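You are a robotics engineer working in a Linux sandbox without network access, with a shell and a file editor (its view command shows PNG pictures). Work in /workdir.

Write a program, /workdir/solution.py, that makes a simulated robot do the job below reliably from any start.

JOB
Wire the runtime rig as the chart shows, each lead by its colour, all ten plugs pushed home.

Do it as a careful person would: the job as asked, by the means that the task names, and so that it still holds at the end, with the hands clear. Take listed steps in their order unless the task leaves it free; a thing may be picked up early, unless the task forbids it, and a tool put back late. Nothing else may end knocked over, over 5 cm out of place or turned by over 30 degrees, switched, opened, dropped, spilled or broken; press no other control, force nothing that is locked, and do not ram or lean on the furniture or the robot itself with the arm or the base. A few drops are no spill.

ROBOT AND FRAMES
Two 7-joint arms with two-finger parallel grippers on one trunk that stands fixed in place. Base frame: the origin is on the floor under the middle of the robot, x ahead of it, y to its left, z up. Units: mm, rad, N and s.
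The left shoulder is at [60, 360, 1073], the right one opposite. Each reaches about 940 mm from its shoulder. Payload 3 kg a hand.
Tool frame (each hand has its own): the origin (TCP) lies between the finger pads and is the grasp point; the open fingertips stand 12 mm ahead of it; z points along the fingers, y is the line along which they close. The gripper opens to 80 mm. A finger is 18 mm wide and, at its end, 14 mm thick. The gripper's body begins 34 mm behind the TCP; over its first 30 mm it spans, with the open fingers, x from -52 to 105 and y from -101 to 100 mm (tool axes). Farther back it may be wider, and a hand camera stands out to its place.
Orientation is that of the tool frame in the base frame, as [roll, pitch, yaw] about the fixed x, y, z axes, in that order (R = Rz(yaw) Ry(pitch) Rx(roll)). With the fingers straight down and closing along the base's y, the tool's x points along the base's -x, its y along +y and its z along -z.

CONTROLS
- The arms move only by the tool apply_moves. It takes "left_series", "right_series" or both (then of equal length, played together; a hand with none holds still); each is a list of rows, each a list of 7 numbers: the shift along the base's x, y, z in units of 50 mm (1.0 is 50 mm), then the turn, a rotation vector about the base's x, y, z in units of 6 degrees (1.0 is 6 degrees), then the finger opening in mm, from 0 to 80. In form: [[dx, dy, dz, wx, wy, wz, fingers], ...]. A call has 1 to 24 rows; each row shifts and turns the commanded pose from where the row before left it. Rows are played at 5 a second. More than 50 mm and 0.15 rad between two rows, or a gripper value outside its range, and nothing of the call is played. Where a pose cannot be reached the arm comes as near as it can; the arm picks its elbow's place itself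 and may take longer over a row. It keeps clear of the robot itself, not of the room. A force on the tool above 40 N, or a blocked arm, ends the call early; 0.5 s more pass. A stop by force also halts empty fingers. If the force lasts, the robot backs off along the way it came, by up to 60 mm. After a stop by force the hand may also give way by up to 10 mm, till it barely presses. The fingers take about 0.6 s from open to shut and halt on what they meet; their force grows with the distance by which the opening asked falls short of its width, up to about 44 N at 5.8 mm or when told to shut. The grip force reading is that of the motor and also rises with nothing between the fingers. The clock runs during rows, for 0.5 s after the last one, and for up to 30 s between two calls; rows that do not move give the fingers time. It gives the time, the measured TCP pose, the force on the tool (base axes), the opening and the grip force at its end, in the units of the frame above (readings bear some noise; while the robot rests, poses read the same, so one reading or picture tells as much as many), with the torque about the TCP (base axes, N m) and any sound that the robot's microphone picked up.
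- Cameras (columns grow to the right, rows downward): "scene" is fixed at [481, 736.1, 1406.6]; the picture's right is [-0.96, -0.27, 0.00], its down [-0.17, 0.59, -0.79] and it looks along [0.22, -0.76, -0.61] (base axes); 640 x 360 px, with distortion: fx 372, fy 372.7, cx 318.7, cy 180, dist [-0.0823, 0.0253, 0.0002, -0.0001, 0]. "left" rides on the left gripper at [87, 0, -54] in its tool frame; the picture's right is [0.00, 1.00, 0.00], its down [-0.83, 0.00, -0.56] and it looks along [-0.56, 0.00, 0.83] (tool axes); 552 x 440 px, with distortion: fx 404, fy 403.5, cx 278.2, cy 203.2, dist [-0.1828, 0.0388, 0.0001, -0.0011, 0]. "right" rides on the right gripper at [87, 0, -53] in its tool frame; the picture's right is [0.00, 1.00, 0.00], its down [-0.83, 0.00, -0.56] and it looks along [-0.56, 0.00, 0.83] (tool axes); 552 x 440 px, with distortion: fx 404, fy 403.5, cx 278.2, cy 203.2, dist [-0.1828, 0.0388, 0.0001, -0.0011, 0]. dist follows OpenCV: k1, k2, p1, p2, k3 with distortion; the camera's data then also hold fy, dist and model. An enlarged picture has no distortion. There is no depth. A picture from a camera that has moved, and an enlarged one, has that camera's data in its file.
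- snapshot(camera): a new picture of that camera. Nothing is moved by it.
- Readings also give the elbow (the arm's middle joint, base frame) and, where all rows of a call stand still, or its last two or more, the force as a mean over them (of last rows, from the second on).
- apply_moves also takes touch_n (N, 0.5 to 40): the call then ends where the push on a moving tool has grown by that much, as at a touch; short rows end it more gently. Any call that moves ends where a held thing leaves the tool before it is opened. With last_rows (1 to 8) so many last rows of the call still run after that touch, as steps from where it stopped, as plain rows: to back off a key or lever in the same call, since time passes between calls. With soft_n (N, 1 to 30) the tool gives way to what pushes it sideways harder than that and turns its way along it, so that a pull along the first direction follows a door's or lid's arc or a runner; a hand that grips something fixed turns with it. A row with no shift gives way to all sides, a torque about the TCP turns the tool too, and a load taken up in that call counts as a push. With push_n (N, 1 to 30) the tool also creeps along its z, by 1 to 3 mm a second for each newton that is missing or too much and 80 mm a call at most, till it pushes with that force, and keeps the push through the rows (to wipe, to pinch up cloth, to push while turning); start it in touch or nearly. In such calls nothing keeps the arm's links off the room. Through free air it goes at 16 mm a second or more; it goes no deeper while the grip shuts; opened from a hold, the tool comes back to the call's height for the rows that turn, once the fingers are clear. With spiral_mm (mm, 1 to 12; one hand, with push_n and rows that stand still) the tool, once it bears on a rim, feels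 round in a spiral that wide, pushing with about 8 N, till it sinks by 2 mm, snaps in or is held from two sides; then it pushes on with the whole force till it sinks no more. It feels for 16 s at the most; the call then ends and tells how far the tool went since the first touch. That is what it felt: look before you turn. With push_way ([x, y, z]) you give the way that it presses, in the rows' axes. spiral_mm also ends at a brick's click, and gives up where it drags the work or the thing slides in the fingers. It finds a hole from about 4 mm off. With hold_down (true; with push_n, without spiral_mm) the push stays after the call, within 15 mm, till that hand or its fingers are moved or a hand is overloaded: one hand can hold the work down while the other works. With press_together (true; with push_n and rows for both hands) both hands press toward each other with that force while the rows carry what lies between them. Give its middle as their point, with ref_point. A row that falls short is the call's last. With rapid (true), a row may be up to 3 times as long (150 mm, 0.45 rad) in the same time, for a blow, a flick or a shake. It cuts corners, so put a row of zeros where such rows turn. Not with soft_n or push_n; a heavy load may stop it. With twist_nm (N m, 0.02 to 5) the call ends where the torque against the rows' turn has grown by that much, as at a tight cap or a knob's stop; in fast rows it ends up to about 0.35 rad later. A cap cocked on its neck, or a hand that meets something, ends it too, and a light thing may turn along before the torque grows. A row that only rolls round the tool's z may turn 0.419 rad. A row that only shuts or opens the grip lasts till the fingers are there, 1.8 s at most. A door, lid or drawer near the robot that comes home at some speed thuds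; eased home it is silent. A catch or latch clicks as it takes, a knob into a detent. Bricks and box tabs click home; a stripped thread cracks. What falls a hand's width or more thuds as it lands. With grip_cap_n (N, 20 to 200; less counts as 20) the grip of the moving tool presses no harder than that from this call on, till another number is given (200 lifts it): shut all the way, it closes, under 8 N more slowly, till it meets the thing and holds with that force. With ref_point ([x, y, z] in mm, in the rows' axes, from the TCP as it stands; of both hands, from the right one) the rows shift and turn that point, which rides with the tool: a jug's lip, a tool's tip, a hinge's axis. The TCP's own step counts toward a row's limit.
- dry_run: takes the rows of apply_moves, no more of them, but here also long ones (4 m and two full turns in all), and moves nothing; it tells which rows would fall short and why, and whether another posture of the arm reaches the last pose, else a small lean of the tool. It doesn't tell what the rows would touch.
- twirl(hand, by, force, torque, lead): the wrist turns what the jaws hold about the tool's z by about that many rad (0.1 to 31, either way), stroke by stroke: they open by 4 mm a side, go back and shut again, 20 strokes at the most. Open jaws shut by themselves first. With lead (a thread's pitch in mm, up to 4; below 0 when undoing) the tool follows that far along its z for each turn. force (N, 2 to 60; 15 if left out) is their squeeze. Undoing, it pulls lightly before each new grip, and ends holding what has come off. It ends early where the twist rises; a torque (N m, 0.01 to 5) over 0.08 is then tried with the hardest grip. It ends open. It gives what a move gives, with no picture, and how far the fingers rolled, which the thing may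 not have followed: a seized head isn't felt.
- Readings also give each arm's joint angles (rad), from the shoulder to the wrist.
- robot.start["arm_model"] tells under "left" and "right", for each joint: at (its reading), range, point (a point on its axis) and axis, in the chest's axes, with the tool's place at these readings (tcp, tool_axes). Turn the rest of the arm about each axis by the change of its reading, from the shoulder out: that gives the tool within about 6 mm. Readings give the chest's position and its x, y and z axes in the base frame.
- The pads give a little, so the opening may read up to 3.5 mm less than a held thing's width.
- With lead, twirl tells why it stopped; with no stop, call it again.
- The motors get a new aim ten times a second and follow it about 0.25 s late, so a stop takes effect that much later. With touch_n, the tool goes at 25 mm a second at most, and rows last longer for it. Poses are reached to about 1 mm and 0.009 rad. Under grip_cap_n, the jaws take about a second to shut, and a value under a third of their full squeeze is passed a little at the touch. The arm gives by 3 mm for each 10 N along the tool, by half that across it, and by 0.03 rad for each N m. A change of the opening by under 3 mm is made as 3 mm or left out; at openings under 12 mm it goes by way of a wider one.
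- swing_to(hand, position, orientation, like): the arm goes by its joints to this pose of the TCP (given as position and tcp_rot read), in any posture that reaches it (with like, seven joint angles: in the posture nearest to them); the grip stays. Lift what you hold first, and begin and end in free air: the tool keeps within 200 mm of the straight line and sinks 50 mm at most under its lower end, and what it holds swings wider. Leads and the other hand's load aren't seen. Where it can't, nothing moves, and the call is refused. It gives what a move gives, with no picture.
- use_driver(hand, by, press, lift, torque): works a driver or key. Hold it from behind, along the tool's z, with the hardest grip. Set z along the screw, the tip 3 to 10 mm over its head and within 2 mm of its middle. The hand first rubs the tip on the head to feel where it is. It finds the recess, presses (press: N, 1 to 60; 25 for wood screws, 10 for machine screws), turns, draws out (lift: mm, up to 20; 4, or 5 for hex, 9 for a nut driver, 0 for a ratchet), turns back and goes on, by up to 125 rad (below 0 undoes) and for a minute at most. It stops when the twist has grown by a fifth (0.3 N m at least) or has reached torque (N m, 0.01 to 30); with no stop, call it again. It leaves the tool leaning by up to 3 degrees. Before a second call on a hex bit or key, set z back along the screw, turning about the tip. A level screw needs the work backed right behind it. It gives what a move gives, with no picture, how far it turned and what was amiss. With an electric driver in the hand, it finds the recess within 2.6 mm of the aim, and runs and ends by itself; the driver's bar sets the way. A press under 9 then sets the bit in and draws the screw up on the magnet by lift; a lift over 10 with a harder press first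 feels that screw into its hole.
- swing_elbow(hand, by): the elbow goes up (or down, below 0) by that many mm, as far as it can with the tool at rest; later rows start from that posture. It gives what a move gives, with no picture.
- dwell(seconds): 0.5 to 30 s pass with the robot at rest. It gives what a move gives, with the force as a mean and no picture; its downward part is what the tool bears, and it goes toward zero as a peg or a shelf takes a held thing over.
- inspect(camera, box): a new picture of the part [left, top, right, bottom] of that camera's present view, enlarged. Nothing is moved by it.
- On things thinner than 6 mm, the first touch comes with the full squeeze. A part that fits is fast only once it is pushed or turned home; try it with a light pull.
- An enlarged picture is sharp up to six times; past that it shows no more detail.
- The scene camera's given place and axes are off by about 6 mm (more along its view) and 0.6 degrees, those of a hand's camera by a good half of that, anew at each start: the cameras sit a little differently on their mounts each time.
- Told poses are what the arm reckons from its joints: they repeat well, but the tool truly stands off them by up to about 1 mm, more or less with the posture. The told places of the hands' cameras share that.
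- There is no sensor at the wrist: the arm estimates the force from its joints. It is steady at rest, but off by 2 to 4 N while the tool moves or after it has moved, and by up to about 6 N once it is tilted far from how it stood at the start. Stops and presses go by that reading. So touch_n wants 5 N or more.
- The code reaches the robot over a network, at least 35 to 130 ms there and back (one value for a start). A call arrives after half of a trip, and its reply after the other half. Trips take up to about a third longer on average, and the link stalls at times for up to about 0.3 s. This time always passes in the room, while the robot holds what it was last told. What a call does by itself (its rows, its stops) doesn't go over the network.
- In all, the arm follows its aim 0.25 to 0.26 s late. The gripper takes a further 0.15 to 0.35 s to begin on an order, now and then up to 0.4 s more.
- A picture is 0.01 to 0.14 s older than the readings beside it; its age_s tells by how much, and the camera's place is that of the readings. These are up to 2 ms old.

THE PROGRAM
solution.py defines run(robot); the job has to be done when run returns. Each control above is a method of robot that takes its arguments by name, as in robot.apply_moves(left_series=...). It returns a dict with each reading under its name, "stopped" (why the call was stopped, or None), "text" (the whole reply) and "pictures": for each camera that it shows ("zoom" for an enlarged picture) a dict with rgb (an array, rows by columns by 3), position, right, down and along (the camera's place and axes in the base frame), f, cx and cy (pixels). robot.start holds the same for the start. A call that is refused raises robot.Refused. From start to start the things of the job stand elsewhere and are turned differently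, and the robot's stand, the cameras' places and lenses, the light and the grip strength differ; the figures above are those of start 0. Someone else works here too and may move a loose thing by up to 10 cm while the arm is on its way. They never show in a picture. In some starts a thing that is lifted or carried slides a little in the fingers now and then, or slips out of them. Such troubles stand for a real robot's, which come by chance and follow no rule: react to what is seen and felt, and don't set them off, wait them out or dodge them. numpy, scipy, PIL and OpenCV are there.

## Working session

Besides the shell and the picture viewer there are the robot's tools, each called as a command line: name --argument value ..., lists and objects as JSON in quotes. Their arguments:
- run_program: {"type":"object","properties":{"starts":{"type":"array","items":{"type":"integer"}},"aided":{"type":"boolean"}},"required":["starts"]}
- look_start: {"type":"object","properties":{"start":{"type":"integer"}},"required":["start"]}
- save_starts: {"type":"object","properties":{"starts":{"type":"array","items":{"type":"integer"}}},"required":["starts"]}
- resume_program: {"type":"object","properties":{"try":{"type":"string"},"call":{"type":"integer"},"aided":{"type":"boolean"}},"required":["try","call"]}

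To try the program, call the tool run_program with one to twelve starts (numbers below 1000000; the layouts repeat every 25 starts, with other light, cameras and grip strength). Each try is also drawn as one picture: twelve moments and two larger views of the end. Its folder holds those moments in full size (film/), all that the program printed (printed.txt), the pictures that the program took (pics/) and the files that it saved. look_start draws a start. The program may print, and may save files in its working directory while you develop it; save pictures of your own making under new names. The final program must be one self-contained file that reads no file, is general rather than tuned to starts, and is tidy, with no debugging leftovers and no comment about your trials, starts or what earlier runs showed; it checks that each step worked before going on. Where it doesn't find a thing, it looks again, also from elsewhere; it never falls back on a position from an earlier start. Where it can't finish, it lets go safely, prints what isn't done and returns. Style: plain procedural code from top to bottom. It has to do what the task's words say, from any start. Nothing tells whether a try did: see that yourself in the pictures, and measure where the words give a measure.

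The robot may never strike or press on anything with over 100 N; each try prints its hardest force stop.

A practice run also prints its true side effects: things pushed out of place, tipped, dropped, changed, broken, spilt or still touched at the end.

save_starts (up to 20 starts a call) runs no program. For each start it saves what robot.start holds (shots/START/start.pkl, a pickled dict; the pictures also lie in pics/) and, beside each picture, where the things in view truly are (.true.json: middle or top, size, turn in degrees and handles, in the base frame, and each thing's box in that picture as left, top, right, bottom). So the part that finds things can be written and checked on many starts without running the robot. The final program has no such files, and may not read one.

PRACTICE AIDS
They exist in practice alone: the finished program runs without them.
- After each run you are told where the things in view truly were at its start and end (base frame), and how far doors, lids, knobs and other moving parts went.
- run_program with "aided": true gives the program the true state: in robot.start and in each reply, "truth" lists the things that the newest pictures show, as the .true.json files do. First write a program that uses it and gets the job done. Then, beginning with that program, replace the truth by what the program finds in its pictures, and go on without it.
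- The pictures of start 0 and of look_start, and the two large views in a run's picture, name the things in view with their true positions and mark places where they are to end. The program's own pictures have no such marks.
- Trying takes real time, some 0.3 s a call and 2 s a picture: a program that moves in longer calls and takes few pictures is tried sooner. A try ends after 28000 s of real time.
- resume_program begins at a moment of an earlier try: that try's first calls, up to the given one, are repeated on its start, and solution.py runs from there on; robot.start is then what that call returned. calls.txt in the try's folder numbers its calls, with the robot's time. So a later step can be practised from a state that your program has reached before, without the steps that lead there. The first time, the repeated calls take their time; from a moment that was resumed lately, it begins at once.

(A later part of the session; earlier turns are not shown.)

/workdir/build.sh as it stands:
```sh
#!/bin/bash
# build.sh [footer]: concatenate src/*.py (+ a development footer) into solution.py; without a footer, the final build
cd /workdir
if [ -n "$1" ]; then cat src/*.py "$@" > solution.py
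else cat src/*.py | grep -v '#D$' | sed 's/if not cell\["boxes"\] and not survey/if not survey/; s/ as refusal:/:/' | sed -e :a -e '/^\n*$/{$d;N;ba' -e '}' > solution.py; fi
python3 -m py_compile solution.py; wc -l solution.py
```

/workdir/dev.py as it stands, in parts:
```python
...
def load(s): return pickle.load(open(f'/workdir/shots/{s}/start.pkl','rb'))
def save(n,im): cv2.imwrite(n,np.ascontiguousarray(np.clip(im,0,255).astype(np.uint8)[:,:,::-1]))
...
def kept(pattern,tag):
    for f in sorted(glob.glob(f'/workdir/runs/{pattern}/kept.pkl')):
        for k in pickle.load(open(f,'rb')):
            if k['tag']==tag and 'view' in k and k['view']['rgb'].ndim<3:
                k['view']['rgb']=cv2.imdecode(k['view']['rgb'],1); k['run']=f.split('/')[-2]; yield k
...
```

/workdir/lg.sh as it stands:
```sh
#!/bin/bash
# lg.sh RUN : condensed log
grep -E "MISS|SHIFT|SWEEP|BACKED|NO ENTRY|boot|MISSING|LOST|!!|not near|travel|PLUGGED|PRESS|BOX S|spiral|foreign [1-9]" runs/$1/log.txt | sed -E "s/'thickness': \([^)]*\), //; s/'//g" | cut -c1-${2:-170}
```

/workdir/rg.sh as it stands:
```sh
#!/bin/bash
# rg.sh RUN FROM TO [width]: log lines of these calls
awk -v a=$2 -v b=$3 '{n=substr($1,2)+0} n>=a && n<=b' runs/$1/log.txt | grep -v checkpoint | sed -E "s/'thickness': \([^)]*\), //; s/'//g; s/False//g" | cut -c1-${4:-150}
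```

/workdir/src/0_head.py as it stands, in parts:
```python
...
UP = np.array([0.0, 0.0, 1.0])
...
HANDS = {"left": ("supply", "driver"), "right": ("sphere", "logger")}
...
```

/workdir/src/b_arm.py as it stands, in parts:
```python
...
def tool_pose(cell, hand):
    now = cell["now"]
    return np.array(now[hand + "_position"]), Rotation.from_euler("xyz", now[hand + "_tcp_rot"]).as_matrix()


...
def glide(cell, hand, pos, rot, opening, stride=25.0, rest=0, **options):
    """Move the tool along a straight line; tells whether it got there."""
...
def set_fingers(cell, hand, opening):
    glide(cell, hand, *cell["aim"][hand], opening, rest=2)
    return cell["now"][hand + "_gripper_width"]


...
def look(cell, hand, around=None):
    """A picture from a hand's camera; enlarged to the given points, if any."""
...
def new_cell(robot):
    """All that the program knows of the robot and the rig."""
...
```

```bash
cd /workdir && cat runs/015_start15/log.txt | cut -c1-200; echo ------; ./lg.sh 015_start18 150 | head -80
```

```text
[2] face supply 0.9224750334502914 [-0.3 -0.3 -0.4]
[2] face driver 0.8845811425087304 [-0.3 -0.3 -0.4]
[4] face sphere 0.8982849863524651 [-0.6 -0.6 -0.7]
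[4] face logger 0.920498450338793 [-0. -0.4 -0.7]
[6] face logger 0.9178504917989881 [ 0. -0.4 -0.7]
[8] face logger 0.9246166792479252 [ 0.1 -0.3 -0.6]
[10] face logger 0.9242753080547013 [ 0. -0.4 -0.7]
[12] face logger 0.9176138360433165 [ 0.1 -0.3 -0.6]
------
[49] PLUGGED red (driver, IN +) 109.3
[84] PLUGGED red (supply, OUT +) 149.7
[120] PLUGGED black (driver, IN -) 199.4
[159] PLUGGED black (supply, OUT -) 246.4
[160] !! STOP swing_to stopped (left hand): the force on the tool passed its limit at 44 N (the readings are from after the stop); the commande
[160] travel failed left [ 520 400 1010] [676.8 257.4 879.1] stopped (left hand): the force on the tool passed its limit at 44 N (the readings are fro
[161] !! STOP swing_to stopped (left hand): the force on the tool passed its limit at 56 N (the readings are from after the stop); the commande
[161] travel failed left [ 520 400 1010] [665. 269.9 890.1] stopped (left hand): the force on the tool passed its limit at 56 N (the readings are from
[164] BOX SEARCH driver [([666.6, 142.3, -49. ])]
[166] BOX SEARCH driver []
[194] PLUGGED yellow (sphere, LED) 310.0
[196] BOX SEARCH driver [([666.6, 142.3, -49. ])]
[207] travel refused right [718.6 -85.7 815. ] it found no way there; nothing moved
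[211] MISS
[213] BOX SEARCH driver [([666.6, 142.3, -49. ])]
[225] !! STOP swing_to stopped (right hand): the force on the tool passed its limit at 40 N (the readings are from after the stop); the command
[225] travel failed right [718.6 -85.7 815. ] [715.5 -79.2 813.2] stopped (right hand): the force on the tool passed its limit at 40 N (the readings a
[226] !! STOP apply_moves stopped in row 4 (right hand): the force on the tool passed its limit at 40 N (the readings are from after the stop); th
[229] MISS
[231] BOX SEARCH driver [([667.9, 143.6, -48. ])]
[233] travel failed right [722. -68.9 811.1] [721.8 -67.2 817.5] None
[233] MISS
[235] BOX SEARCH driver [([667.9, 143.6, -48. ])]
[237] !! STOP swing_to stopped (right hand): the force on the tool passed its limit at 40 N (the readings are from after the stop); the command
[237] travel failed right [722.2 -70. 811.1] [720.6 -68.2 819.5] stopped (right hand): the force on the tool passed its limit at 40 N (the readings ar
[237] MISS
[239] BOX SEARCH driver [([667.9, 143.6, -48. ])]
[239] SHIFT yellow [[732.5, -64.7, 26.4, 77.3]] {tilt: 0.77, back: 36.0, skew: -0.35, opening: 31.82, cost: 5.15, hand: right, aim: [699.0, -70.0, 756
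[244] !! STOP apply_moves stopped in row 3 (right hand): the force on the tool passed its limit at 40 N (the readings are from after the stop); th
[244] not near [-0.8 1.6 43. ] [0.4, 0.0, -0.3] stopped in row 3 (right hand): the force on the tool passed its limit at 40 N (the readings are from a
[246] MISS
[248] SHIFT green [[707.5, -431.1, 0.6, 86.2]] {tilt: 0.77, back: 15.0, skew: 0.0, opening: 23.5, cost: 1.29, hand: right, aim: [680.0, -418.0, 756.0]
[296] PLUGGED white (logger, CH 2) 517.0
[327] PLUGGED white (sphere, TEMP) 556.7
[360] PLUGGED green (sphere, LUX) 601.1
[378] MISSING [(driver, IN +), (driver, IN -)]
[383] MISSING [(supply, OUT +), (supply, OUT -)]
[388] BOX SEARCH driver [([667.9, 143.6, -48. ])]
[388] SHIFT yellow [[732.6, -64.3, 26.5, 78.7]] {tilt: 0.0, back: 107.0, skew: 0.0, opening: 24.5, cost: 6.29, hand: right, aim: [608.0, -78.0, 753.0]
[404] BOX SEARCH driver [([667.9, 143.6, -48. ])]
[417] LOST 11.4 None
[418] !! STOP apply_moves stopped in row 2 (right hand): the force on the tool passed its limit at 47 N (the readings are from after the stop); th
[421] MISS
[423] BOX SEARCH driver [([669.9, 144.6, -48. ])]
[425] travel failed right [728.4 -83.6 811.1] [727.4 -82.5 816.1] None
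[425] MISS
[427] BOX SEARCH driver [([669.9, 144.6, -48. ])]
[429] !! STOP swing_to stopped (right hand): the force on the tool passed its limit at 40 N (the readings are from after the stop); the command
[429] travel failed right [728.7 -83.5 811.1] [727.2 -83.9 817.4] stopped (right hand): the force on the tool passed its limit at 40 N (the readings a
[429] MISS
[431] BOX SEARCH driver [([669.9, 144.6, -48. ])]
[433] travel failed right [728.6 -83.7 811.1] [727.5 -83.1 815.5] None
[433] MISS
[435] BOX SEARCH driver [([669.9, 144.6, -48. ])]
[435] SHIFT yellow [[739.6, -82.6, 6.7, 72.5]] {tilt: 0.77, back: 36.0, skew: 0.0, opening: 24.5, cost: 2.32, hand: right, aim: [699.0, -86.0, 756.0]}
[440] !! STOP apply_moves stopped in row 3 (right hand): the force on the tool passed its limit at 40 N (the readings are from after the stop); th
[440] not near [-1.5 3.2 41.8] [-1.9, 0.8, 1.1] stopped in row 3 (right hand): the force on the tool passed its limit at 40 N (the readings are from a
[442] MISS
[464] MISSING [(driver, IN +), (driver, IN -)]
[469] MISSING [(supply, OUT +), (supply, OUT -)]
[474] BOX SEARCH driver [([669.9, 144.6, -48. ])]
[474] SHIFT yellow [[739.6, -82.3, 6.4, 72.6]] {tilt: 0.77, back: 15.0, skew: 0.0, opening: 24.5, cost: 3.28, hand: right, aim: [720.0, -86.0, 756.0]}
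[476] travel failed right [739.6 -82.3 811.1] [738.2 -79.9 817.5] None
[476] MISS
[478] BOX SEARCH driver [([669.9, 144.6, -48. ])]
[478] SHIFT yellow [[738.1, -82.9, 6.7, 70.3]] {tilt: 0.0, back: 92.0, skew: 0.0, opening: 24.5, cost: 5.85, hand: right, aim: [623.0, -86.0, 753.0]}
[494] BOX SEARCH driver [([669.9, 144.6, -48. ])]
[506] !! STOP swing_to stopped (right hand): the force on the tool passed its limit at 40 N (the readings are from after the stop); the command
[506] travel failed right [718.6 -85.7 815. ] [716.8 -85.3 815.9] stopped (right hand): the force on the tool passed its limit at 40 N (the readings a
[507] !! STOP apply_moves stopped in row 4 (right hand): the force on the tool passed its limit at 40 N (the readings are from after the stop); th
[510] MISS
[512] BOX SEARCH driver [([670.9, 145.6, -48. ])]
[515] BOX SEARCH driver [([670.9, 145.6, -48. ])]
[518] BOX SEARCH driver []
[522] BOX SEARCH driver [([670.9, 145.6, -48. ])]
[522] SHIFT yellow [[731.1, -82.0, 7.0, 65.0]] {tilt: 0.0, back: 92.0, skew: 0.0, opening: 24.5, cost: 5.81, hand: right, aim: [623.0, -78.0, 753.0]}
[538] BOX SEARCH driver [([670.9, 145.6, -48. ])]
[550] !! STOP swing_to stopped (right hand): the force on the tool passed its limit at 40 N (the readings are from after the stop); the command
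[550] travel failed right [718.6 -85.7 815. ] [716.5 -84.2 814.8] stopped (right hand): the force on the tool passed its limit at 40 N (the readings a
[551] !! STOP apply_moves stopped in row 4 (right hand): the force on the tool passed its limit at 42 N (the readings are from after the stop); th
```

View /workdir/runs/015_start18/film.png

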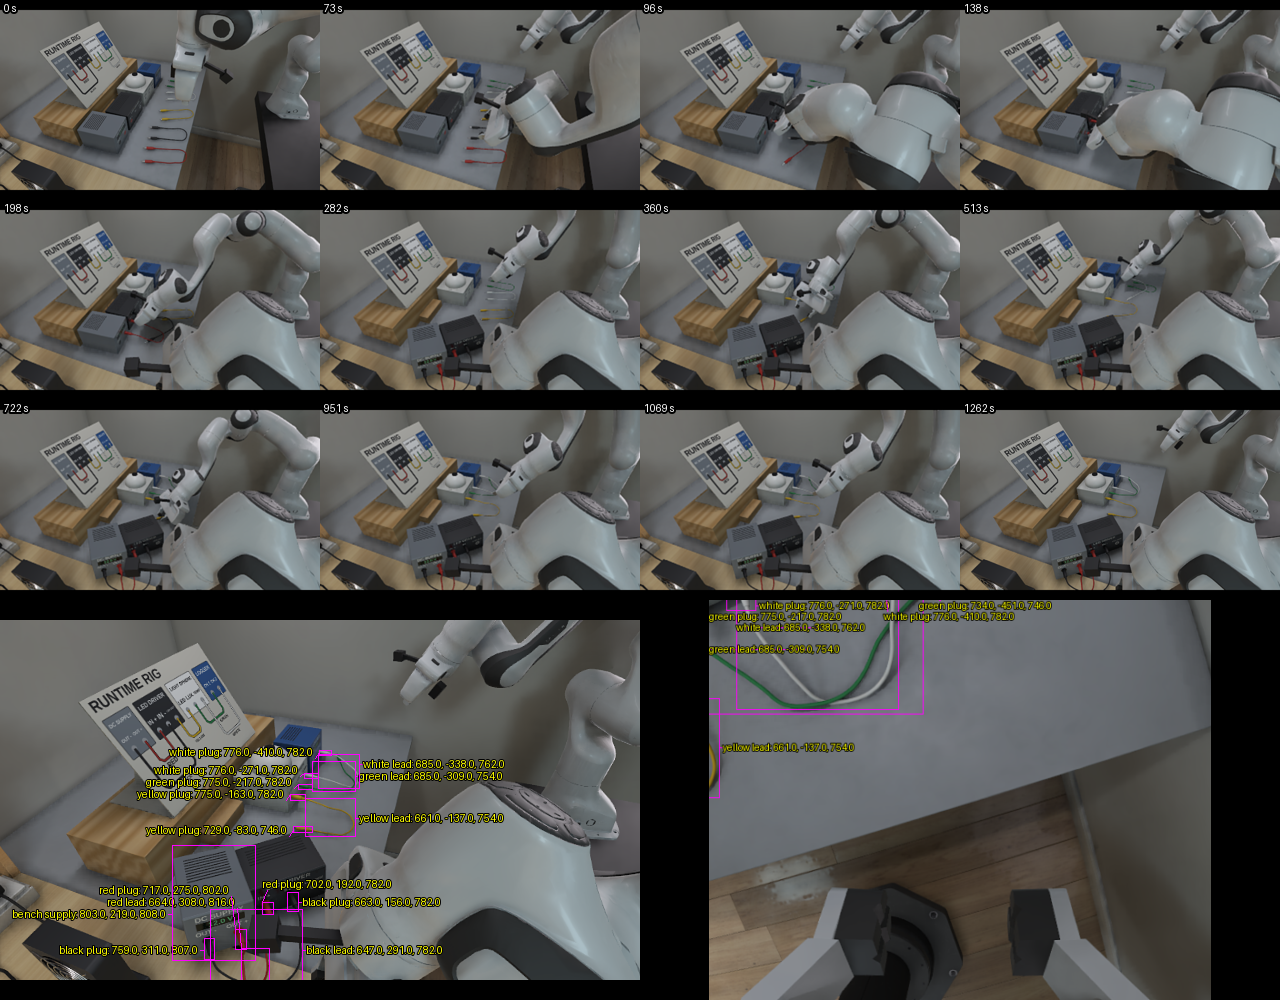

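```bash
cd /workdir && ./rg.sh 015_start18 120 162 170 | grep -v "push " ; cat km.py; sed -n '150,163p' runs/015_start18/calls.txt | cut -c1-200
```

```text
[120] PLUGGED black (driver, IN -) 199.4
[123] seek black 63 [[674.0, 77.6, 50.7, 73.6], [574.6, 273.0, -1.4, 53.1]] true [[674, 78, 746, 51, 0], [777, -32, 782, -1, 1]]
[123] plan black (supply, OUT -) [[674.0, 77.6, 50.7, 73.6]] {tilt: 0.77, back: 26.0, skew: 0.0, opening: 18.5, cost: 2.16, roll: 0.0, hand: left}
[126] close [[672.8, 76.7, 51.2, 76.4]] true [[674, 78, 746, 51, 0], [777, -32, 782, -1, 1]]
[126] replan {tilt: 0.77, back: 26.0, skew: 0.0, opening: 18.5, cost: 2.63, roll: 0.0, hand: left}
[129] down [-0.1 -0.2 0.8] [1.3, 1.6, 2.1] 
[131] shut 11.2 [-0.7, 1.6, 0.4] 0.1
[134] foreign 0.0
[138] shoulder [ 29.6  1. -10. ] [29.5 1. -7.6] true [([ 28.3, -0.6, -10.3,  0.2,  0. ])]
[138] socket (supply, OUT -) [781.4 157.2 782. ] [783.4 129.3  4.1] [([784.2, 127.1,  4. ])] force [0.5, 0.0, 0.0]
[159] PLUGGED black (supply, OUT -) 246.4
[160] !! STOP swing_to stopped (left hand): the force on the tool passed its limit at 44 N (the readings are from after the stop); the commande
[160] travel failed left [ 520 400 1010] [676.8 257.4 879.1] stopped (left hand): the force on the tool passed its limit at 44 N (the readings are from after the stop); t
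[161] !! STOP swing_to stopped (left hand): the force on the tool passed its limit at 56 N (the readings are from after the stop); the commande
[161] travel failed left [ 520 400 1010] [665. 269.9 890.1] stopped (left hand): the force on the tool passed its limit at 56 N (the readings are from after the stop); th
# km.py RUN COLS SCALE call[:tag] ... -> montage of kept views in tmp/a.png
import sys; from dev import *
run,cols,scale=sys.argv[1],int(sys.argv[2]),float(sys.argv[3]); ims=[]
K=pickle.load(open(f'/workdir/runs/{run}/kept.pkl','rb'))
for a in sys.argv[4:]:
    c,_,tag=a.partition(':')
    for k in K:
        if (c=='' or abs(k['call']-int(c))<=(1 if tag else 0)) and (not tag or k['tag']==tag):
            im=cv2.resize(cv2.imdecode(k['view']['rgb'],1),(int(552*scale),int(440*scale)),interpolation=cv2.INTER_AREA)
            cv2.putText(im,f"{k['call']} {k['tag']}",(4,14),0,.5,(255,255,0),1); ims.append(im)
while len(ims)%cols: ims.append(ims[0]*0)
save('/workdir/tmp/a.png',np.vstack([np.hstack(ims[i:i+cols]) for i in range(0,len(ims),cols)]))
150 237.4 s apply_moves
151 238.2 s apply_moves
152 238.9 s apply_moves
153 239.7 s apply_moves
154 240.5 s apply_moves
155 241.2 s apply_moves
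156 242.0 s apply_moves
157 242.8 s apply_moves
158 245.2 s apply_moves
159 246.4 s apply_moves
160 248.2 s swing_to
161 249.3 s swing_to
162 251.3 s swing_to
163 254.6 s swing_to
```

```bash
cd /workdir && python3 km.py 015_start18 2 1.0 123:seek 126:close 133:lifted 137:socket
```

```text
(no output)
```

View /workdir/tmp/a.png

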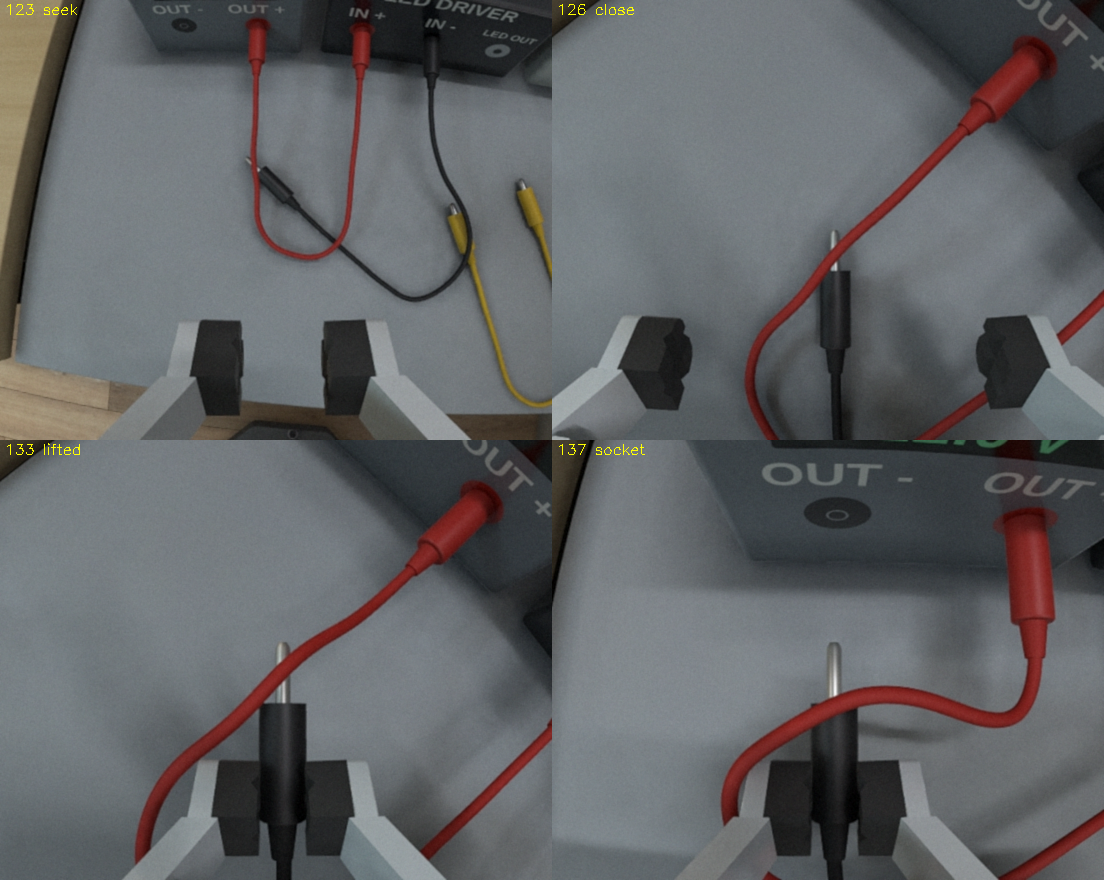

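```bash
cd /workdir && ls runs/015_start18/film/ && ls runs/015_start18/pics | grep left | tail -5 && python3 - <<'EOF'
import cv2,glob
f=sorted(glob.glob('/workdir/runs/015_start18/film/*'))
im=cv2.imread([x for x in f if 'png' in x or 'jpg' in x][5]); print(im.shape)
h,w=im.shape[:2]
cv2.imwrite('/workdir/tmp/a.png',cv2.resize(im[h//2:,w//5:w*3//5+40],None,fx=3,fy=3,interpolation=cv2.INTER_CUBIC))
EOF
./rg.sh 015_start18 139 159 120 | tail -8
```

```text
00_0s.png
01_73s.png
02_96s.png
03_138s.png
04_198s.png
05_282s.png
06_360s.png
07_513s.png
08_722s.png
09_951s.png
10_1069s.png
11_1262s.png
611_left.png
652_left.json
652_left.png
654_left.json
654_left.png
(400, 640, 3)
[151]   push 12.4 F 13.9 [-14.1  2.6  2.5] [12.4 -0.2 -0. ]  
[152]   push 12.8 F 17.8 [-18.  2.3  2.7] [12.8 -0.3 -0.1]  
[153]   push 13.2 F 20.9 [-21.3  4.2  3.9] [13.2 -0.4 -0.2]  
[154]   push 13.7 F 25.5 [-25.9  4.3  4.7] [13.7 -0.6 -0.4]  
[155]   push 14.1 F 28.2 [-28.6  4.5  4.9] [14.1 -0.6 -0.6]  
[156]   push 15.2 F 29.1 [-29.5  5.1  4.4] [15.2 -0.4 -0.5]  
[157]   push 19.3 F 23.7 [-23.9  2.1  2.8] [19.3 0.3 -0.7] True 
[159] PLUGGED black (supply, OUT -) 246.4
```

View /workdir/tmp/a.png

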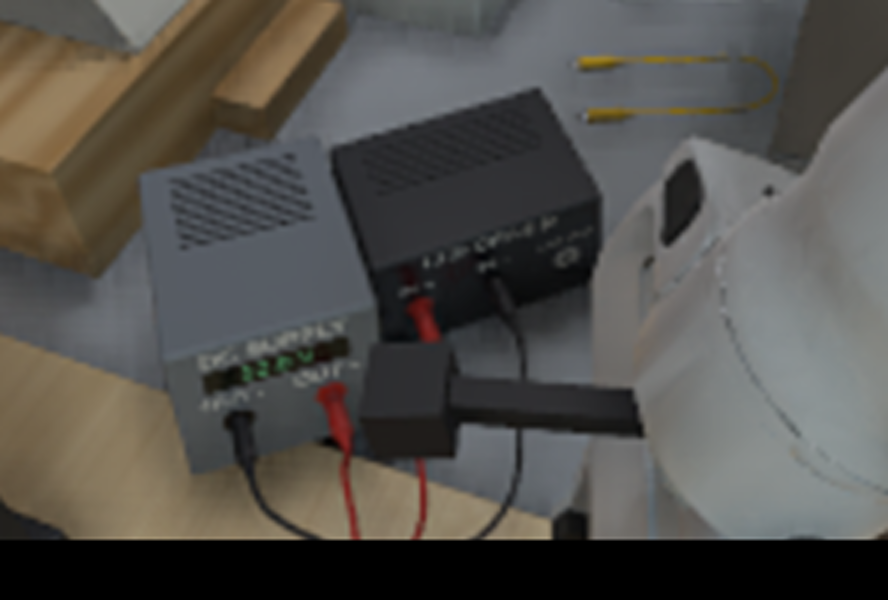

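```bash
cd /workdir && cat dev.py | head -30; cat > t13.py <<'EOF'
# lifted views of a colour in several runs
import sys,glob; from dev import *
col=sys.argv[1]; ims=[]
for r in sorted(glob.glob('/workdir/runs/'+sys.argv[2])):
    K=pickle.load(open(r+'/kept.pkl','rb'))
    for k in K:
        if k['tag']=='lifted' and k['colour']==col:
            im=cv2.resize(cv2.imdecode(k['view']['rgb'],1),(221,176),interpolation=cv2.INTER_AREA)
            cv2.putText(im,f"{r[-11:]} {k['call']}",(4,14),0,.4,(255,255,0),1); ims.append(im)
cols=6
while len(ims)%cols: ims.append(ims[0]*0)
save('/workdir/tmp/a.png',np.vstack([np.hstack(ims[i:i+cols]) for i in range(0,len(ims),cols)]))
EOF
python3 t13.py black '01[45]_*'
```

```text
import glob,json,pickle,time,os
for _f in sorted(glob.glob('/workdir/src/*.py')): exec(compile(open(_f).read(),_f,'exec'))
def load(s): return pickle.load(open(f'/workdir/shots/{s}/start.pkl','rb'))
def save(n,im): cv2.imwrite(n,np.ascontiguousarray(np.clip(im,0,255).astype(np.uint8)[:,:,::-1]))
def truth_start(s):
    T={}
    for c in ['scene','left','right']:
        for t in json.load(open(f'/workdir/shots/{s}/pics/000_{c}.true.json'))['things']: T[(t['name'],tuple(t['centre']))]=t
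    return list(T.values())
BN={'bench supply':'supply','driver box':'driver','light sphere':'sphere','runtime logger':'logger'}
def true_face(t):
    y=np.radians(t['yaw']+90); return np.r_[(np.array(t['centre'])-heading(y)*t['size'][1]/2)[:2],y]
np.set_printoptions(precision=2,suppress=True,linewidth=200)
def surveys():
    for f in sorted(glob.glob('/workdir/runs/*/survey.pkl'),key=lambda f:(f.split('/')[-2][:3],int(f.split('start')[1].split('/')[0]))):
        yield f.split('/')[-2],pickle.load(open(f,'rb'))
def picture(path):
    p=json.load(open(path+'.json')); p={k:(np.array(v) if isinstance(v,list) else v) for k,v in p.items()}
    p['rgb']=cv2.imread(path+'.png')[:,:,::-1].copy(); return p
def hand_view(path,opening=40,fix=np.zeros(6)):
    v=corrected(picture(path),fix)
    cam=np.array([[0,1,0],[-.83,0,-.56],[-.56,0,.83]]).T
    u,_,w=np.linalg.svd(np.stack([v['right'],v['down'],v['along']],1)@np.linalg.inv(cam)); rot=u@w
    return dict(v,tool=(v['position']-rot@np.array([87,0,-54]),rot),opening=opening)
SC=[]
def kept(pattern,tag):
    for f in sorted(glob.glob(f'/workdir/runs/{pattern}/kept.pkl')):
        for k in pickle.load(open(f,'rb')):
            if k['tag']==tag and 'view' in k and k['view']['rgb'].ndim<3:
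                k['view']['rgb']=cv2.imdecode(k['view']['rgb'],1); k['run']=f.split('/')[-2]; yield k
```

View /workdir/tmp/a.png

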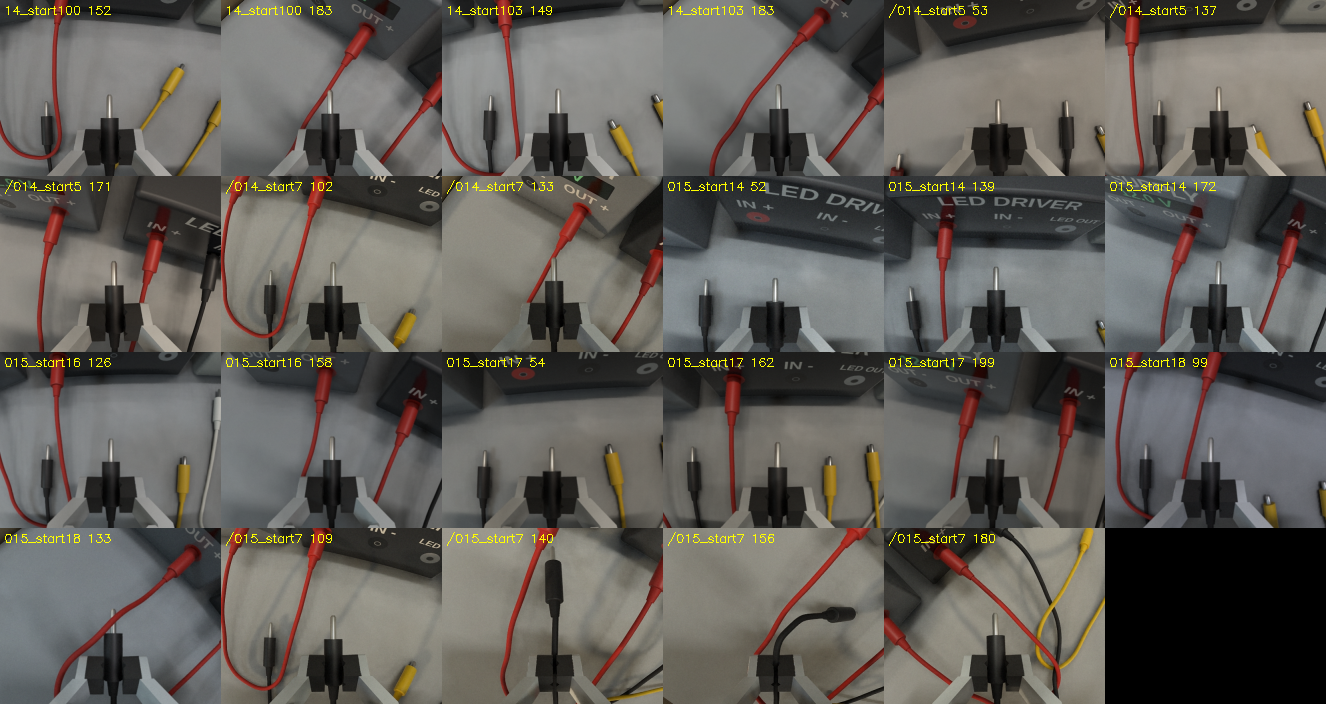

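```bash
cd /workdir
cat > foot/x1.py <<'EOF'

def _run(robot):
    cell = new_cell(robot.__dict__["_r"]) if False else None
def run(robot):
    import pickle
    cells = pickle.load(open("/workdir/runs/015_start18/cells.pkl", "rb"))
    c = cells[max(k for k in cells if k <= 157)]
    cell = dict(c, robot=robot, now=robot.start)
    cell["aim"] = {h: tool_pose(cell, h) for h in HANDS}
    ims = [look(cell, "left")["rgb"]]
    set_fingers(cell, "left", 20)
    for k in range(5):
        pos, rot = cell["aim"]["left"]
        glide(cell, "left", pos - rot[:, 2] * 25 + UP * (6 if k == 0 else 0), rot, 20, touch_n=12)
        print(tool_pose(cell, "left")[0], cell["now"]["left_force"], bool(cell["now"]["stopped"]))
        ims.append(look(cell, "left")["rgb"])
    ims = [cv2.resize(i, None, fx=.7, fy=.7, interpolation=cv2.INTER_AREA) for i in ims]
    cv2.imwrite("m.png", np.vstack([np.hstack(ims[:3]), np.hstack(ims[3:])])[:, :, ::-1])
EOF
./build.sh foot/dev.py foot/x1.py
```

```text
1470 solution.py
```

resume_program --try "015_start18" --call 157

```text
start 18: the program ran to its end; ended at 254 s after 12 calls; force stops 0; side effects: rig red lead is still touched; picture: runs/016_start18/film.png
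truly, at the start (base frame, mm): black lead middle [579.0, 7.0, 743.0]; black plug middle [666.0, 63.0, 746.0], turned -76.0 degrees; black plug middle [682.0, -1.0, 746.0], turned -76.0 degrees; red lead middle [559.0, 126.0, 743.0]; red plug middle [645.0, 184.0, 746.0], turned -74.0 degrees; red plug middle [663.0, 121.0, 746.0], turned -74.0 degrees; yellow lead middle [576.0, -140.0, 743.0]; yellow plug middle [651.0, -71.0, 746.0], turned -66.0 degrees; yellow plug middle [677.0, -132.0, 746.0], turned -66.0 degrees; green lead middle [612.0, -399.0, 743.0]; green plug middle [709.0, -366.0, 746.0], turned -90.0 degrees; green plug middle [709.0, -432.0, 746.0], turned -90.0 degrees; white lead middle [588.0, -298.0, 743.0]; white plug middle [670.0, -237.0, 746.0], turned -72.0 degrees; white plug middle [691.0, -300.0, 746.0], turned -72.0 degrees
truly, at the end (base frame, mm): black lead middle [693.0, 108.0, 771.0]; black plug middle [749.0, 221.0, 782.0], turned -107.0 degrees; black plug middle [772.0, -17.0, 782.0], turned -96.0 degrees; red lead middle [705.0, 133.0, 829.0]; red plug middle [732.0, 168.0, 783.0], turned -107.0 degrees; red plug middle [777.0, 37.0, 782.0], turned -97.0 degrees; yellow lead middle [576.0, -140.0, 743.0]; yellow plug middle [677.0, -132.0, 746.0], turned -66.0 degrees; green lead middle [612.0, -399.0, 743.0]; green plug middle [709.0, -366.0, 746.0], turned -90.0 degrees; green plug middle [709.0, -432.0, 746.0], turned -90.0 degrees; white lead middle [588.0, -298.0, 743.0]; white plug middle [670.0, -237.0, 746.0], turned -72.0 degrees; white plug middle [691.0, -300.0, 746.0], turned -72.0 degrees; bench supply middle [833.0, 165.0, 795.0], turned -107.0 degrees; driver box middle [844.0, -25.0, 788.0], turned -96.0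 degrees
[746.9 152.4 814.6] [-0.2, -2.8, -6.3] False
[730.4 152.6 828.4] [0.8, -2.4, -12.7] False
[715.3 152.6 847.4] [5.0, -2.6, -16.0] False
[700.1 150.3 863.6] [11.8, -5.8, -21.2] False
[686.3 146.9 877.2] [1.9, 2.4, -12.9] True
```

View /workdir/runs/016_start18/m.png

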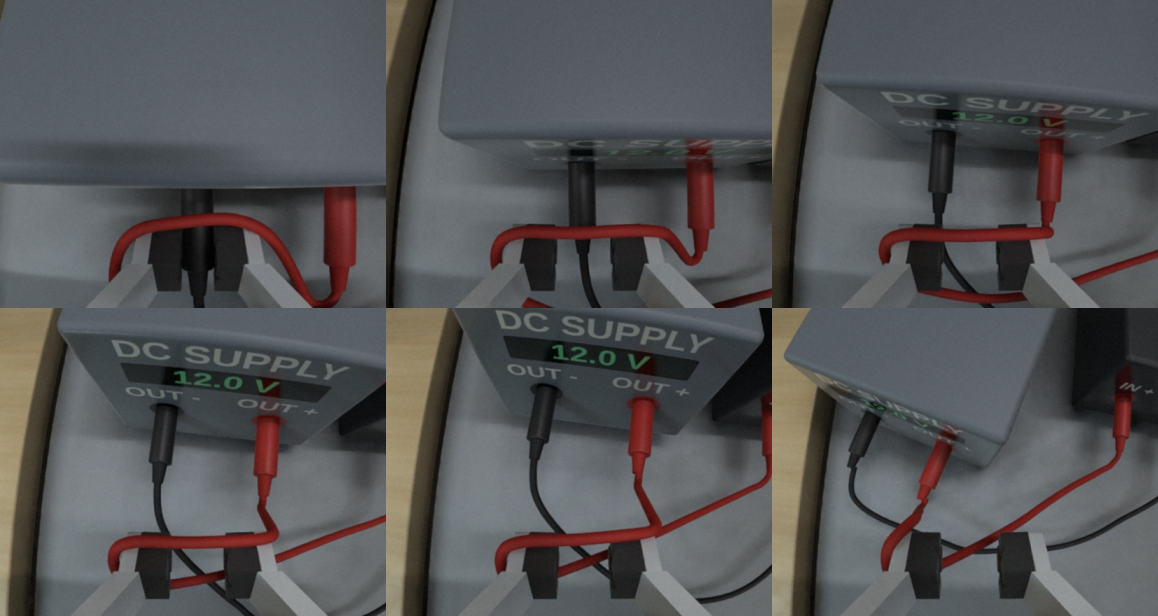

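```bash
cd /workdir && ls runs/016_start18
```

```text
calls.txt
film
film.png
log.txt
m.png
pics
printed.txt
solution.py
```

```bash
cd /workdir
cat > t14.py <<'EOF'
# socket views of a socket in several runs
import sys,glob; from dev import *
ims=[]
for k in kept(sys.argv[2],'socket'):
    if k['socket'][1] in sys.argv[1].split(','):
        im=cv2.resize(k['view']['rgb'],(276,220),interpolation=cv2.INTER_AREA)
        cv2.putText(im,f"{k['run']} {k['call']}",(4,14),0,.4,(255,255,0),1); ims.append(im)
cols=5
while len(ims)%cols: ims.append(ims[0]*0)
save('/workdir/tmp/a.png',np.vstack([np.hstack(ims[i:i+cols]) for i in range(0,len(ims),cols)]))
EOF
python3 t14.py 'OUT -,CH 1,LUX' '01[45]_*'
```

```text
(no output)
```

View /workdir/tmp/a.png

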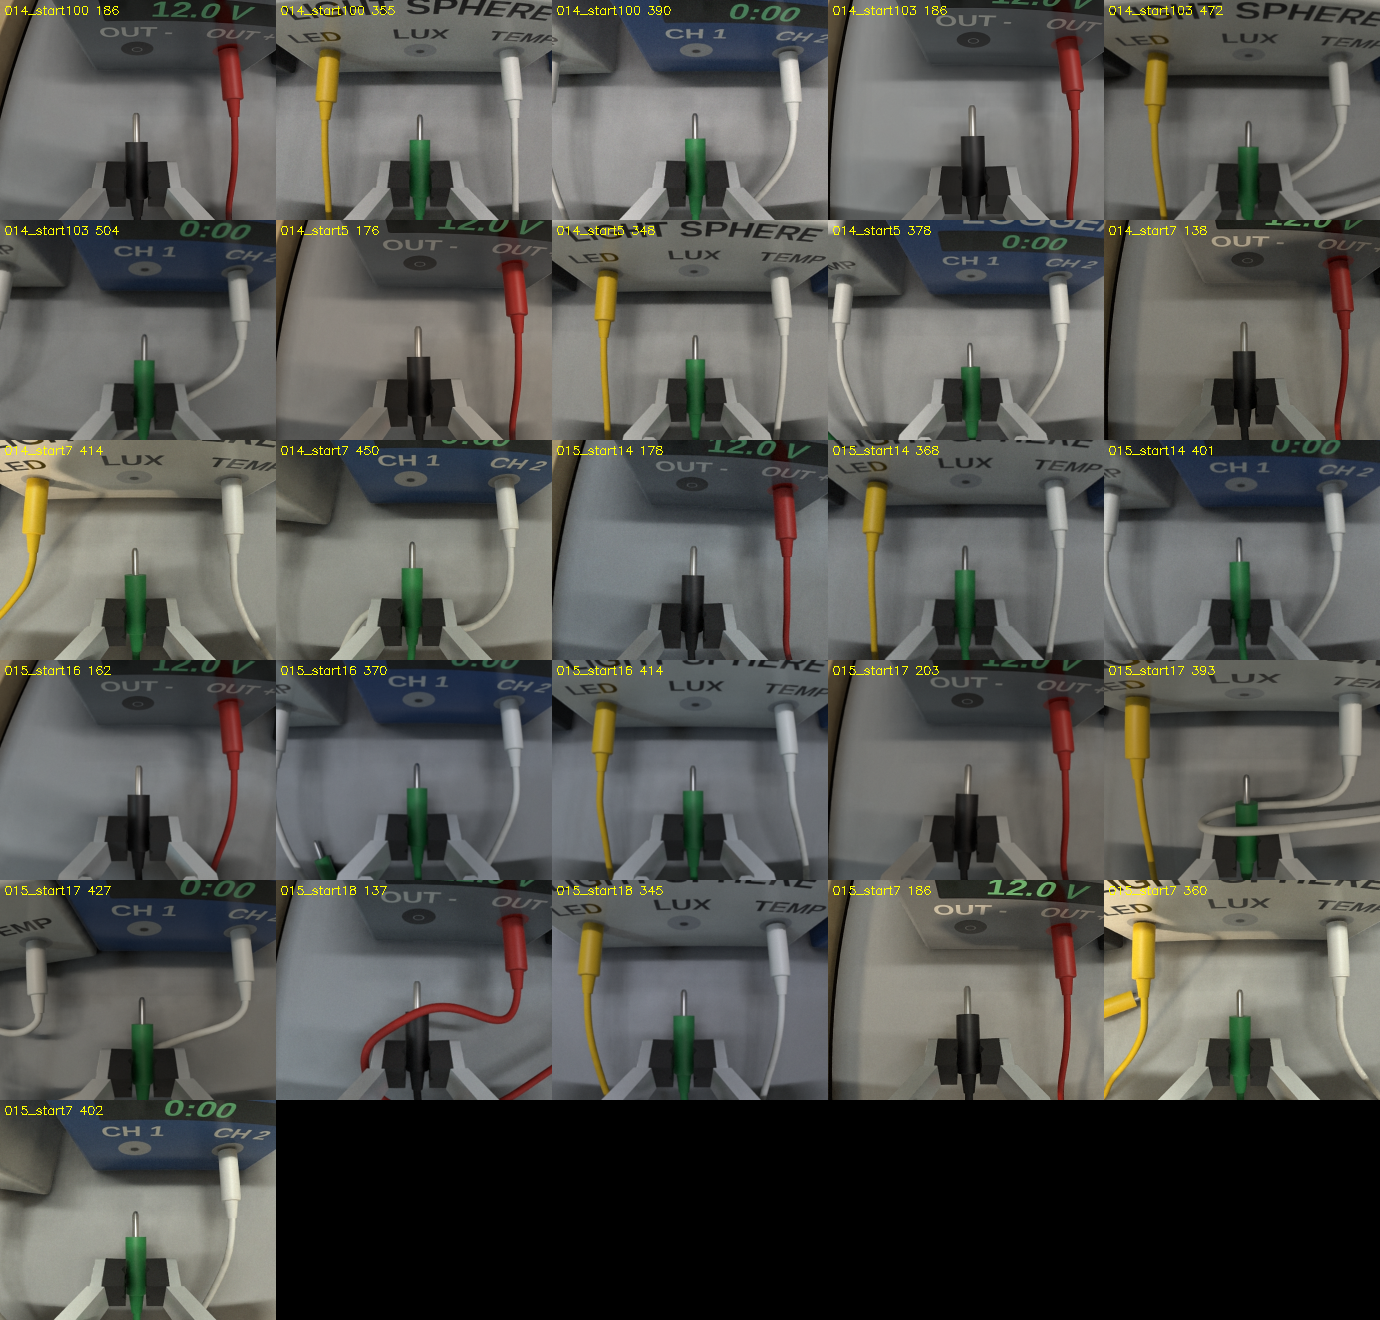

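```bash
cd /workdir && ./lg.sh 015_start17 130; ./rg.sh 015_start17 372 394 130 | grep -v "push "; echo -----; ./lg.sh 015_start7 140; python3 - <<'EOF'
import pickle
for r in ('015_start17','015_start7'):
    print(r,[(k['call'],k['tag'][:4],k.get('colour','')[:1]) for k in pickle.load(open(f'/workdir/runs/{r}/kept.pkl','rb')) if k['tag'] in('seek','lanes','lifted','close')])
EOF
```

```text
[41] BACKED driver [739.6 -31.2 -0.1] [([741., -32.,  0.])]
[44] SHIFT black [[647.4, 4.7, -5.7, 78.7]] {tilt: 0.77, back: 15.0, skew: 0.0, opening: 24.5, cost: 0.73, hand: left, aim: [650.0
[93] PLUGGED red (driver, IN +) 170.5
[127] PLUGGED red (supply, OUT +) 209.0
[129] SHIFT yellow [[656.9, -53.9, 5.8, 82.8]] {tilt: 0.77, back: 15.0, skew: 0.0, opening: 24.5, cost: 0.74, hand: right, aim: [6
[186] PLUGGED black (driver, IN -) 301.4
[220] PLUGGED black (supply, OUT -) 343.9
[223] SHIFT white [[681.5, -175.0, -35.7, 75.4]] {tilt: 0.77, back: 26.0, skew: 0.0, opening: 23.5, cost: 3.07, hand: right, aim: 
[272] PLUGGED yellow (sphere, LED) 418.7
[304] PLUGGED yellow (driver, LED OUT) 457.8
[338] PLUGGED white (logger, CH 2) 504.4
[375] PLUGGED white (sphere, TEMP) 549.2
[409] PLUGGED green (sphere, LUX) 592.8
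[442] PLUGGED green (logger, CH 1) 634.1
[448] MISSING [(sphere, LED), (sphere, TEMP), (sphere, LUX)]
[460] MISSING [(sphere, LED), (sphere, TEMP), (sphere, LUX)]
[472] MISSING [(sphere, LED), (sphere, TEMP), (sphere, LUX)]
[375] PLUGGED white (sphere, TEMP) 549.2
[379] seek green -400 [[569.6, -370.7, 28.6, 91.2], [601.1, -428.4, 28.7, 90.7]] true [[572, -371, 746, 29, 0], [604, -429, 746, 2
[379] plan green (sphere, LUX) [[569.6, -370.7, 28.6, 91.2]] {tilt: 0.56, back: 23.0, skew: 0.0, opening: 23.5, cost: 1.68, roll: 
[379] plan green (logger, CH 1) [[601.1, -428.4, 28.7, 90.7]] {tilt: 0.56, back: 23.0, skew: 0.0, opening: 23.5, cost: 1.68, roll:
[382] close [[569.7, -371.3, 28.5, 91.6]] true [[572, -371, 746, 29, 0], [604, -429, 746, 29, 0]]
[382] replan {tilt: 0.56, back: 23.0, skew: 0.0, opening: 23.5, cost: 1.69, roll: 0.0, hand: right}
[385] down [-0.3 -0.4 0.1] [-0.3, -0.6, 1.9] 
[387] shut 9.6 [0.2, -0.4, 2.0] 0.3
[390] foreign 0.0
[394] shoulder [ 23.3  0.7 -10.7] [ 23.1  0.7 -11.4] true [([ 24.9,  0.2, -10.5,  0.3,  0. ])]
[394] socket (sphere, LUX) [ 739.6 -215.8 782. ] [ 739.6 -215.8  0. ] [([ 741., -217.,  0.])] force [0.0, -3.4, 2.7]
-----
[25] !! STOP apply_moves stopped in row 1 (right hand): the force on the tool passed its limit at 40 N (the readings are from after the stop
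[28] BACKED sphere [772. -64.3 -2.8] [([771.1, -62.8, -3. ])]
[64] PLUGGED red (driver, IN +) 126.2
[95] PLUGGED red (supply, OUT +) 162.5
[129] PLUGGED black (driver, IN -) 206.0
[131] SHIFT black [[741.4, 237.1, 21.3, 78.5]] {tilt: 0.38, back: 77.0, skew: 0.0, opening: 24.5, cost: 7.24, hand: left, aim: [658.0, 297.0
[147] SHIFT black [[733.5, 216.6, -46.8, 87.0]] {tilt: 0.38, back: 107.0, skew: 0.0, opening: 18.5, cost: 12.49, hand: left, aim: [609.0, 21
[166] MISS
[206] PLUGGED black (supply, OUT -) 323.3
[245] PRESS (sphere, LED)
[251] boot 5.4 [0.6, 1.8, 0.4]
[261] PLUGGED yellow (sphere, LED) 395.1
[311] PLUGGED white (logger, CH 2) 497.5
[342] PLUGGED white (sphere, TEMP) 536.6
[381] PLUGGED green (sphere, LUX) 584.7
[386] SWEEP [((8.712485956546054), -28), ((9.589148252830942), -16), ((9.96402763227595), -32)]
[426] PRESS (logger, CH 1)
[432] boot 5.4 [-0.4, 1.6, 0.5]
[440] PLUGGED green (logger, CH 1) 651.3
015_start17 [(44, 'lane', 'r'), (47, 'clos', 'b'), (54, 'lift', 'b'), (62, 'lane', 'r'), (64, 'seek', 'r'), (67, 'clos', 'r'), (74, 'lift', 'r'), (95, 'seek', 'r'), (98, 'clos', 'r'), (105, 'lift', 'r'), (129, 'lane', 'b'), (133, 'clos', 'y'), (140, 'lift', 'y'), (149, 'lane', 'b'), (151, 'seek', 'b'), (155, 'clos', 'b'), (162, 'lift', 'b'), (189, 'seek', 'b'), (192, 'clos', 'b'), (199, 'lift', 'b'), (223, 'lane', 'y'), (226, 'clos', 'w'), (233, 'lift', 'w'), (241, 'lane', 'y'), (243, 'seek', 'y'), (246, 'clos', 'y'), (253, 'lift', 'y'), (274, 'seek', 'y'), (277, 'clos', 'y'), (286, 'lift', 'y'), (306, 'lane', 'w'), (308, 'seek', 'w'), (311, 'clos', 'w'), (318, 'lift', 'w'), (340, 'seek', 'w'), (343, 'clos', 'w'), (350, 'lift', 'w'), (377, 'lane', 'g'), (379, 'seek', 'g'), (382, 'clos', 'g'), (389, 'lift', 'g'), (411, 'seek', 'g'), (414, 'clos', 'g'), (421,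 'lift', 'g')]
015_start7 [(31, 'lane', 'r'), (33, 'seek', 'r'), (36, 'clos', 'r'), (43, 'lift', 'r'), (66, 'seek', 'r'), (69, 'clos', 'r'), (76, 'lift', 'r'), (97, 'lane', 'b'), (99, 'seek', 'b'), (102, 'clos', 'b'), (109, 'lift', 'b'), (131, 'seek', 'b'), (140, 'lift', 'b'), (147, 'seek', 'b'), (156, 'lift', 'b'), (163, 'seek', 'b'), (166, 'clos', 'b'), (168, 'seek', 'b'), (170, 'seek', 'b'), (173, 'clos', 'b'), (180, 'lift', 'b'), (208, 'lane', 'y'), (210, 'seek', 'y'), (214, 'clos', 'y'), (221, 'lift', 'y'), (264, 'seek', 'y'), (266, 'seek', 'y'), (268, 'seek', 'y'), (270, 'seek', 'y'), (272, 'seek', 'y'), (275, 'lane', 'w'), (277, 'seek', 'w'), (280, 'clos', 'w'), (287, 'lift', 'w'), (313, 'seek', 'w'), (316, 'clos', 'w'), (323, 'lift', 'w'), (344, 'lane', 'g'), (346, 'seek', 'g'), (349, 'clos', 'g'), (356, 'lift', 'g'), (383, 'seek', 'g'), (386, 'clos', 'g'), (396, 'lift', 'g'), (451, 'lane', 'y'), (453, 'seek', 'y'), (455, 'seek', 'y'), (457, 'seek', 'y'), (459, 'seek', 'y'), (461, 'seek', 'y'), (463, 'seek', 'y'), (475, 'lane', 'y'), (477, 'seek', 'y'), (479, 'seek', 'y'), (481, 'seek', 'y'), (483, 'seek', 'y'), (485, 'seek', 'y'), (487, 'seek', 'y')]
```

```bash
cd /workdir && python3 km.py 015_start17 3 0.7 379:seek 389:lifted 411:seek && cp tmp/a.png tmp/b.png && python3 km.py 015_start7 4 0.62 99:seek 131:seek 147:seek 163:seek 170:seek 210:seek 221:lifted 266:seek && python3 - <<'EOF'
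import cv2,numpy as np
a,b=cv2.imread('/workdir/tmp/a.png'),cv2.imread('/workdir/tmp/b.png')
b=np.pad(b,((0,0),(0,a.shape[1]-b.shape[1]),(0,0)))
cv2.imwrite('/workdir/tmp/a.png',np.vstack([b,a]))
EOF
```

```text
(no output)
```

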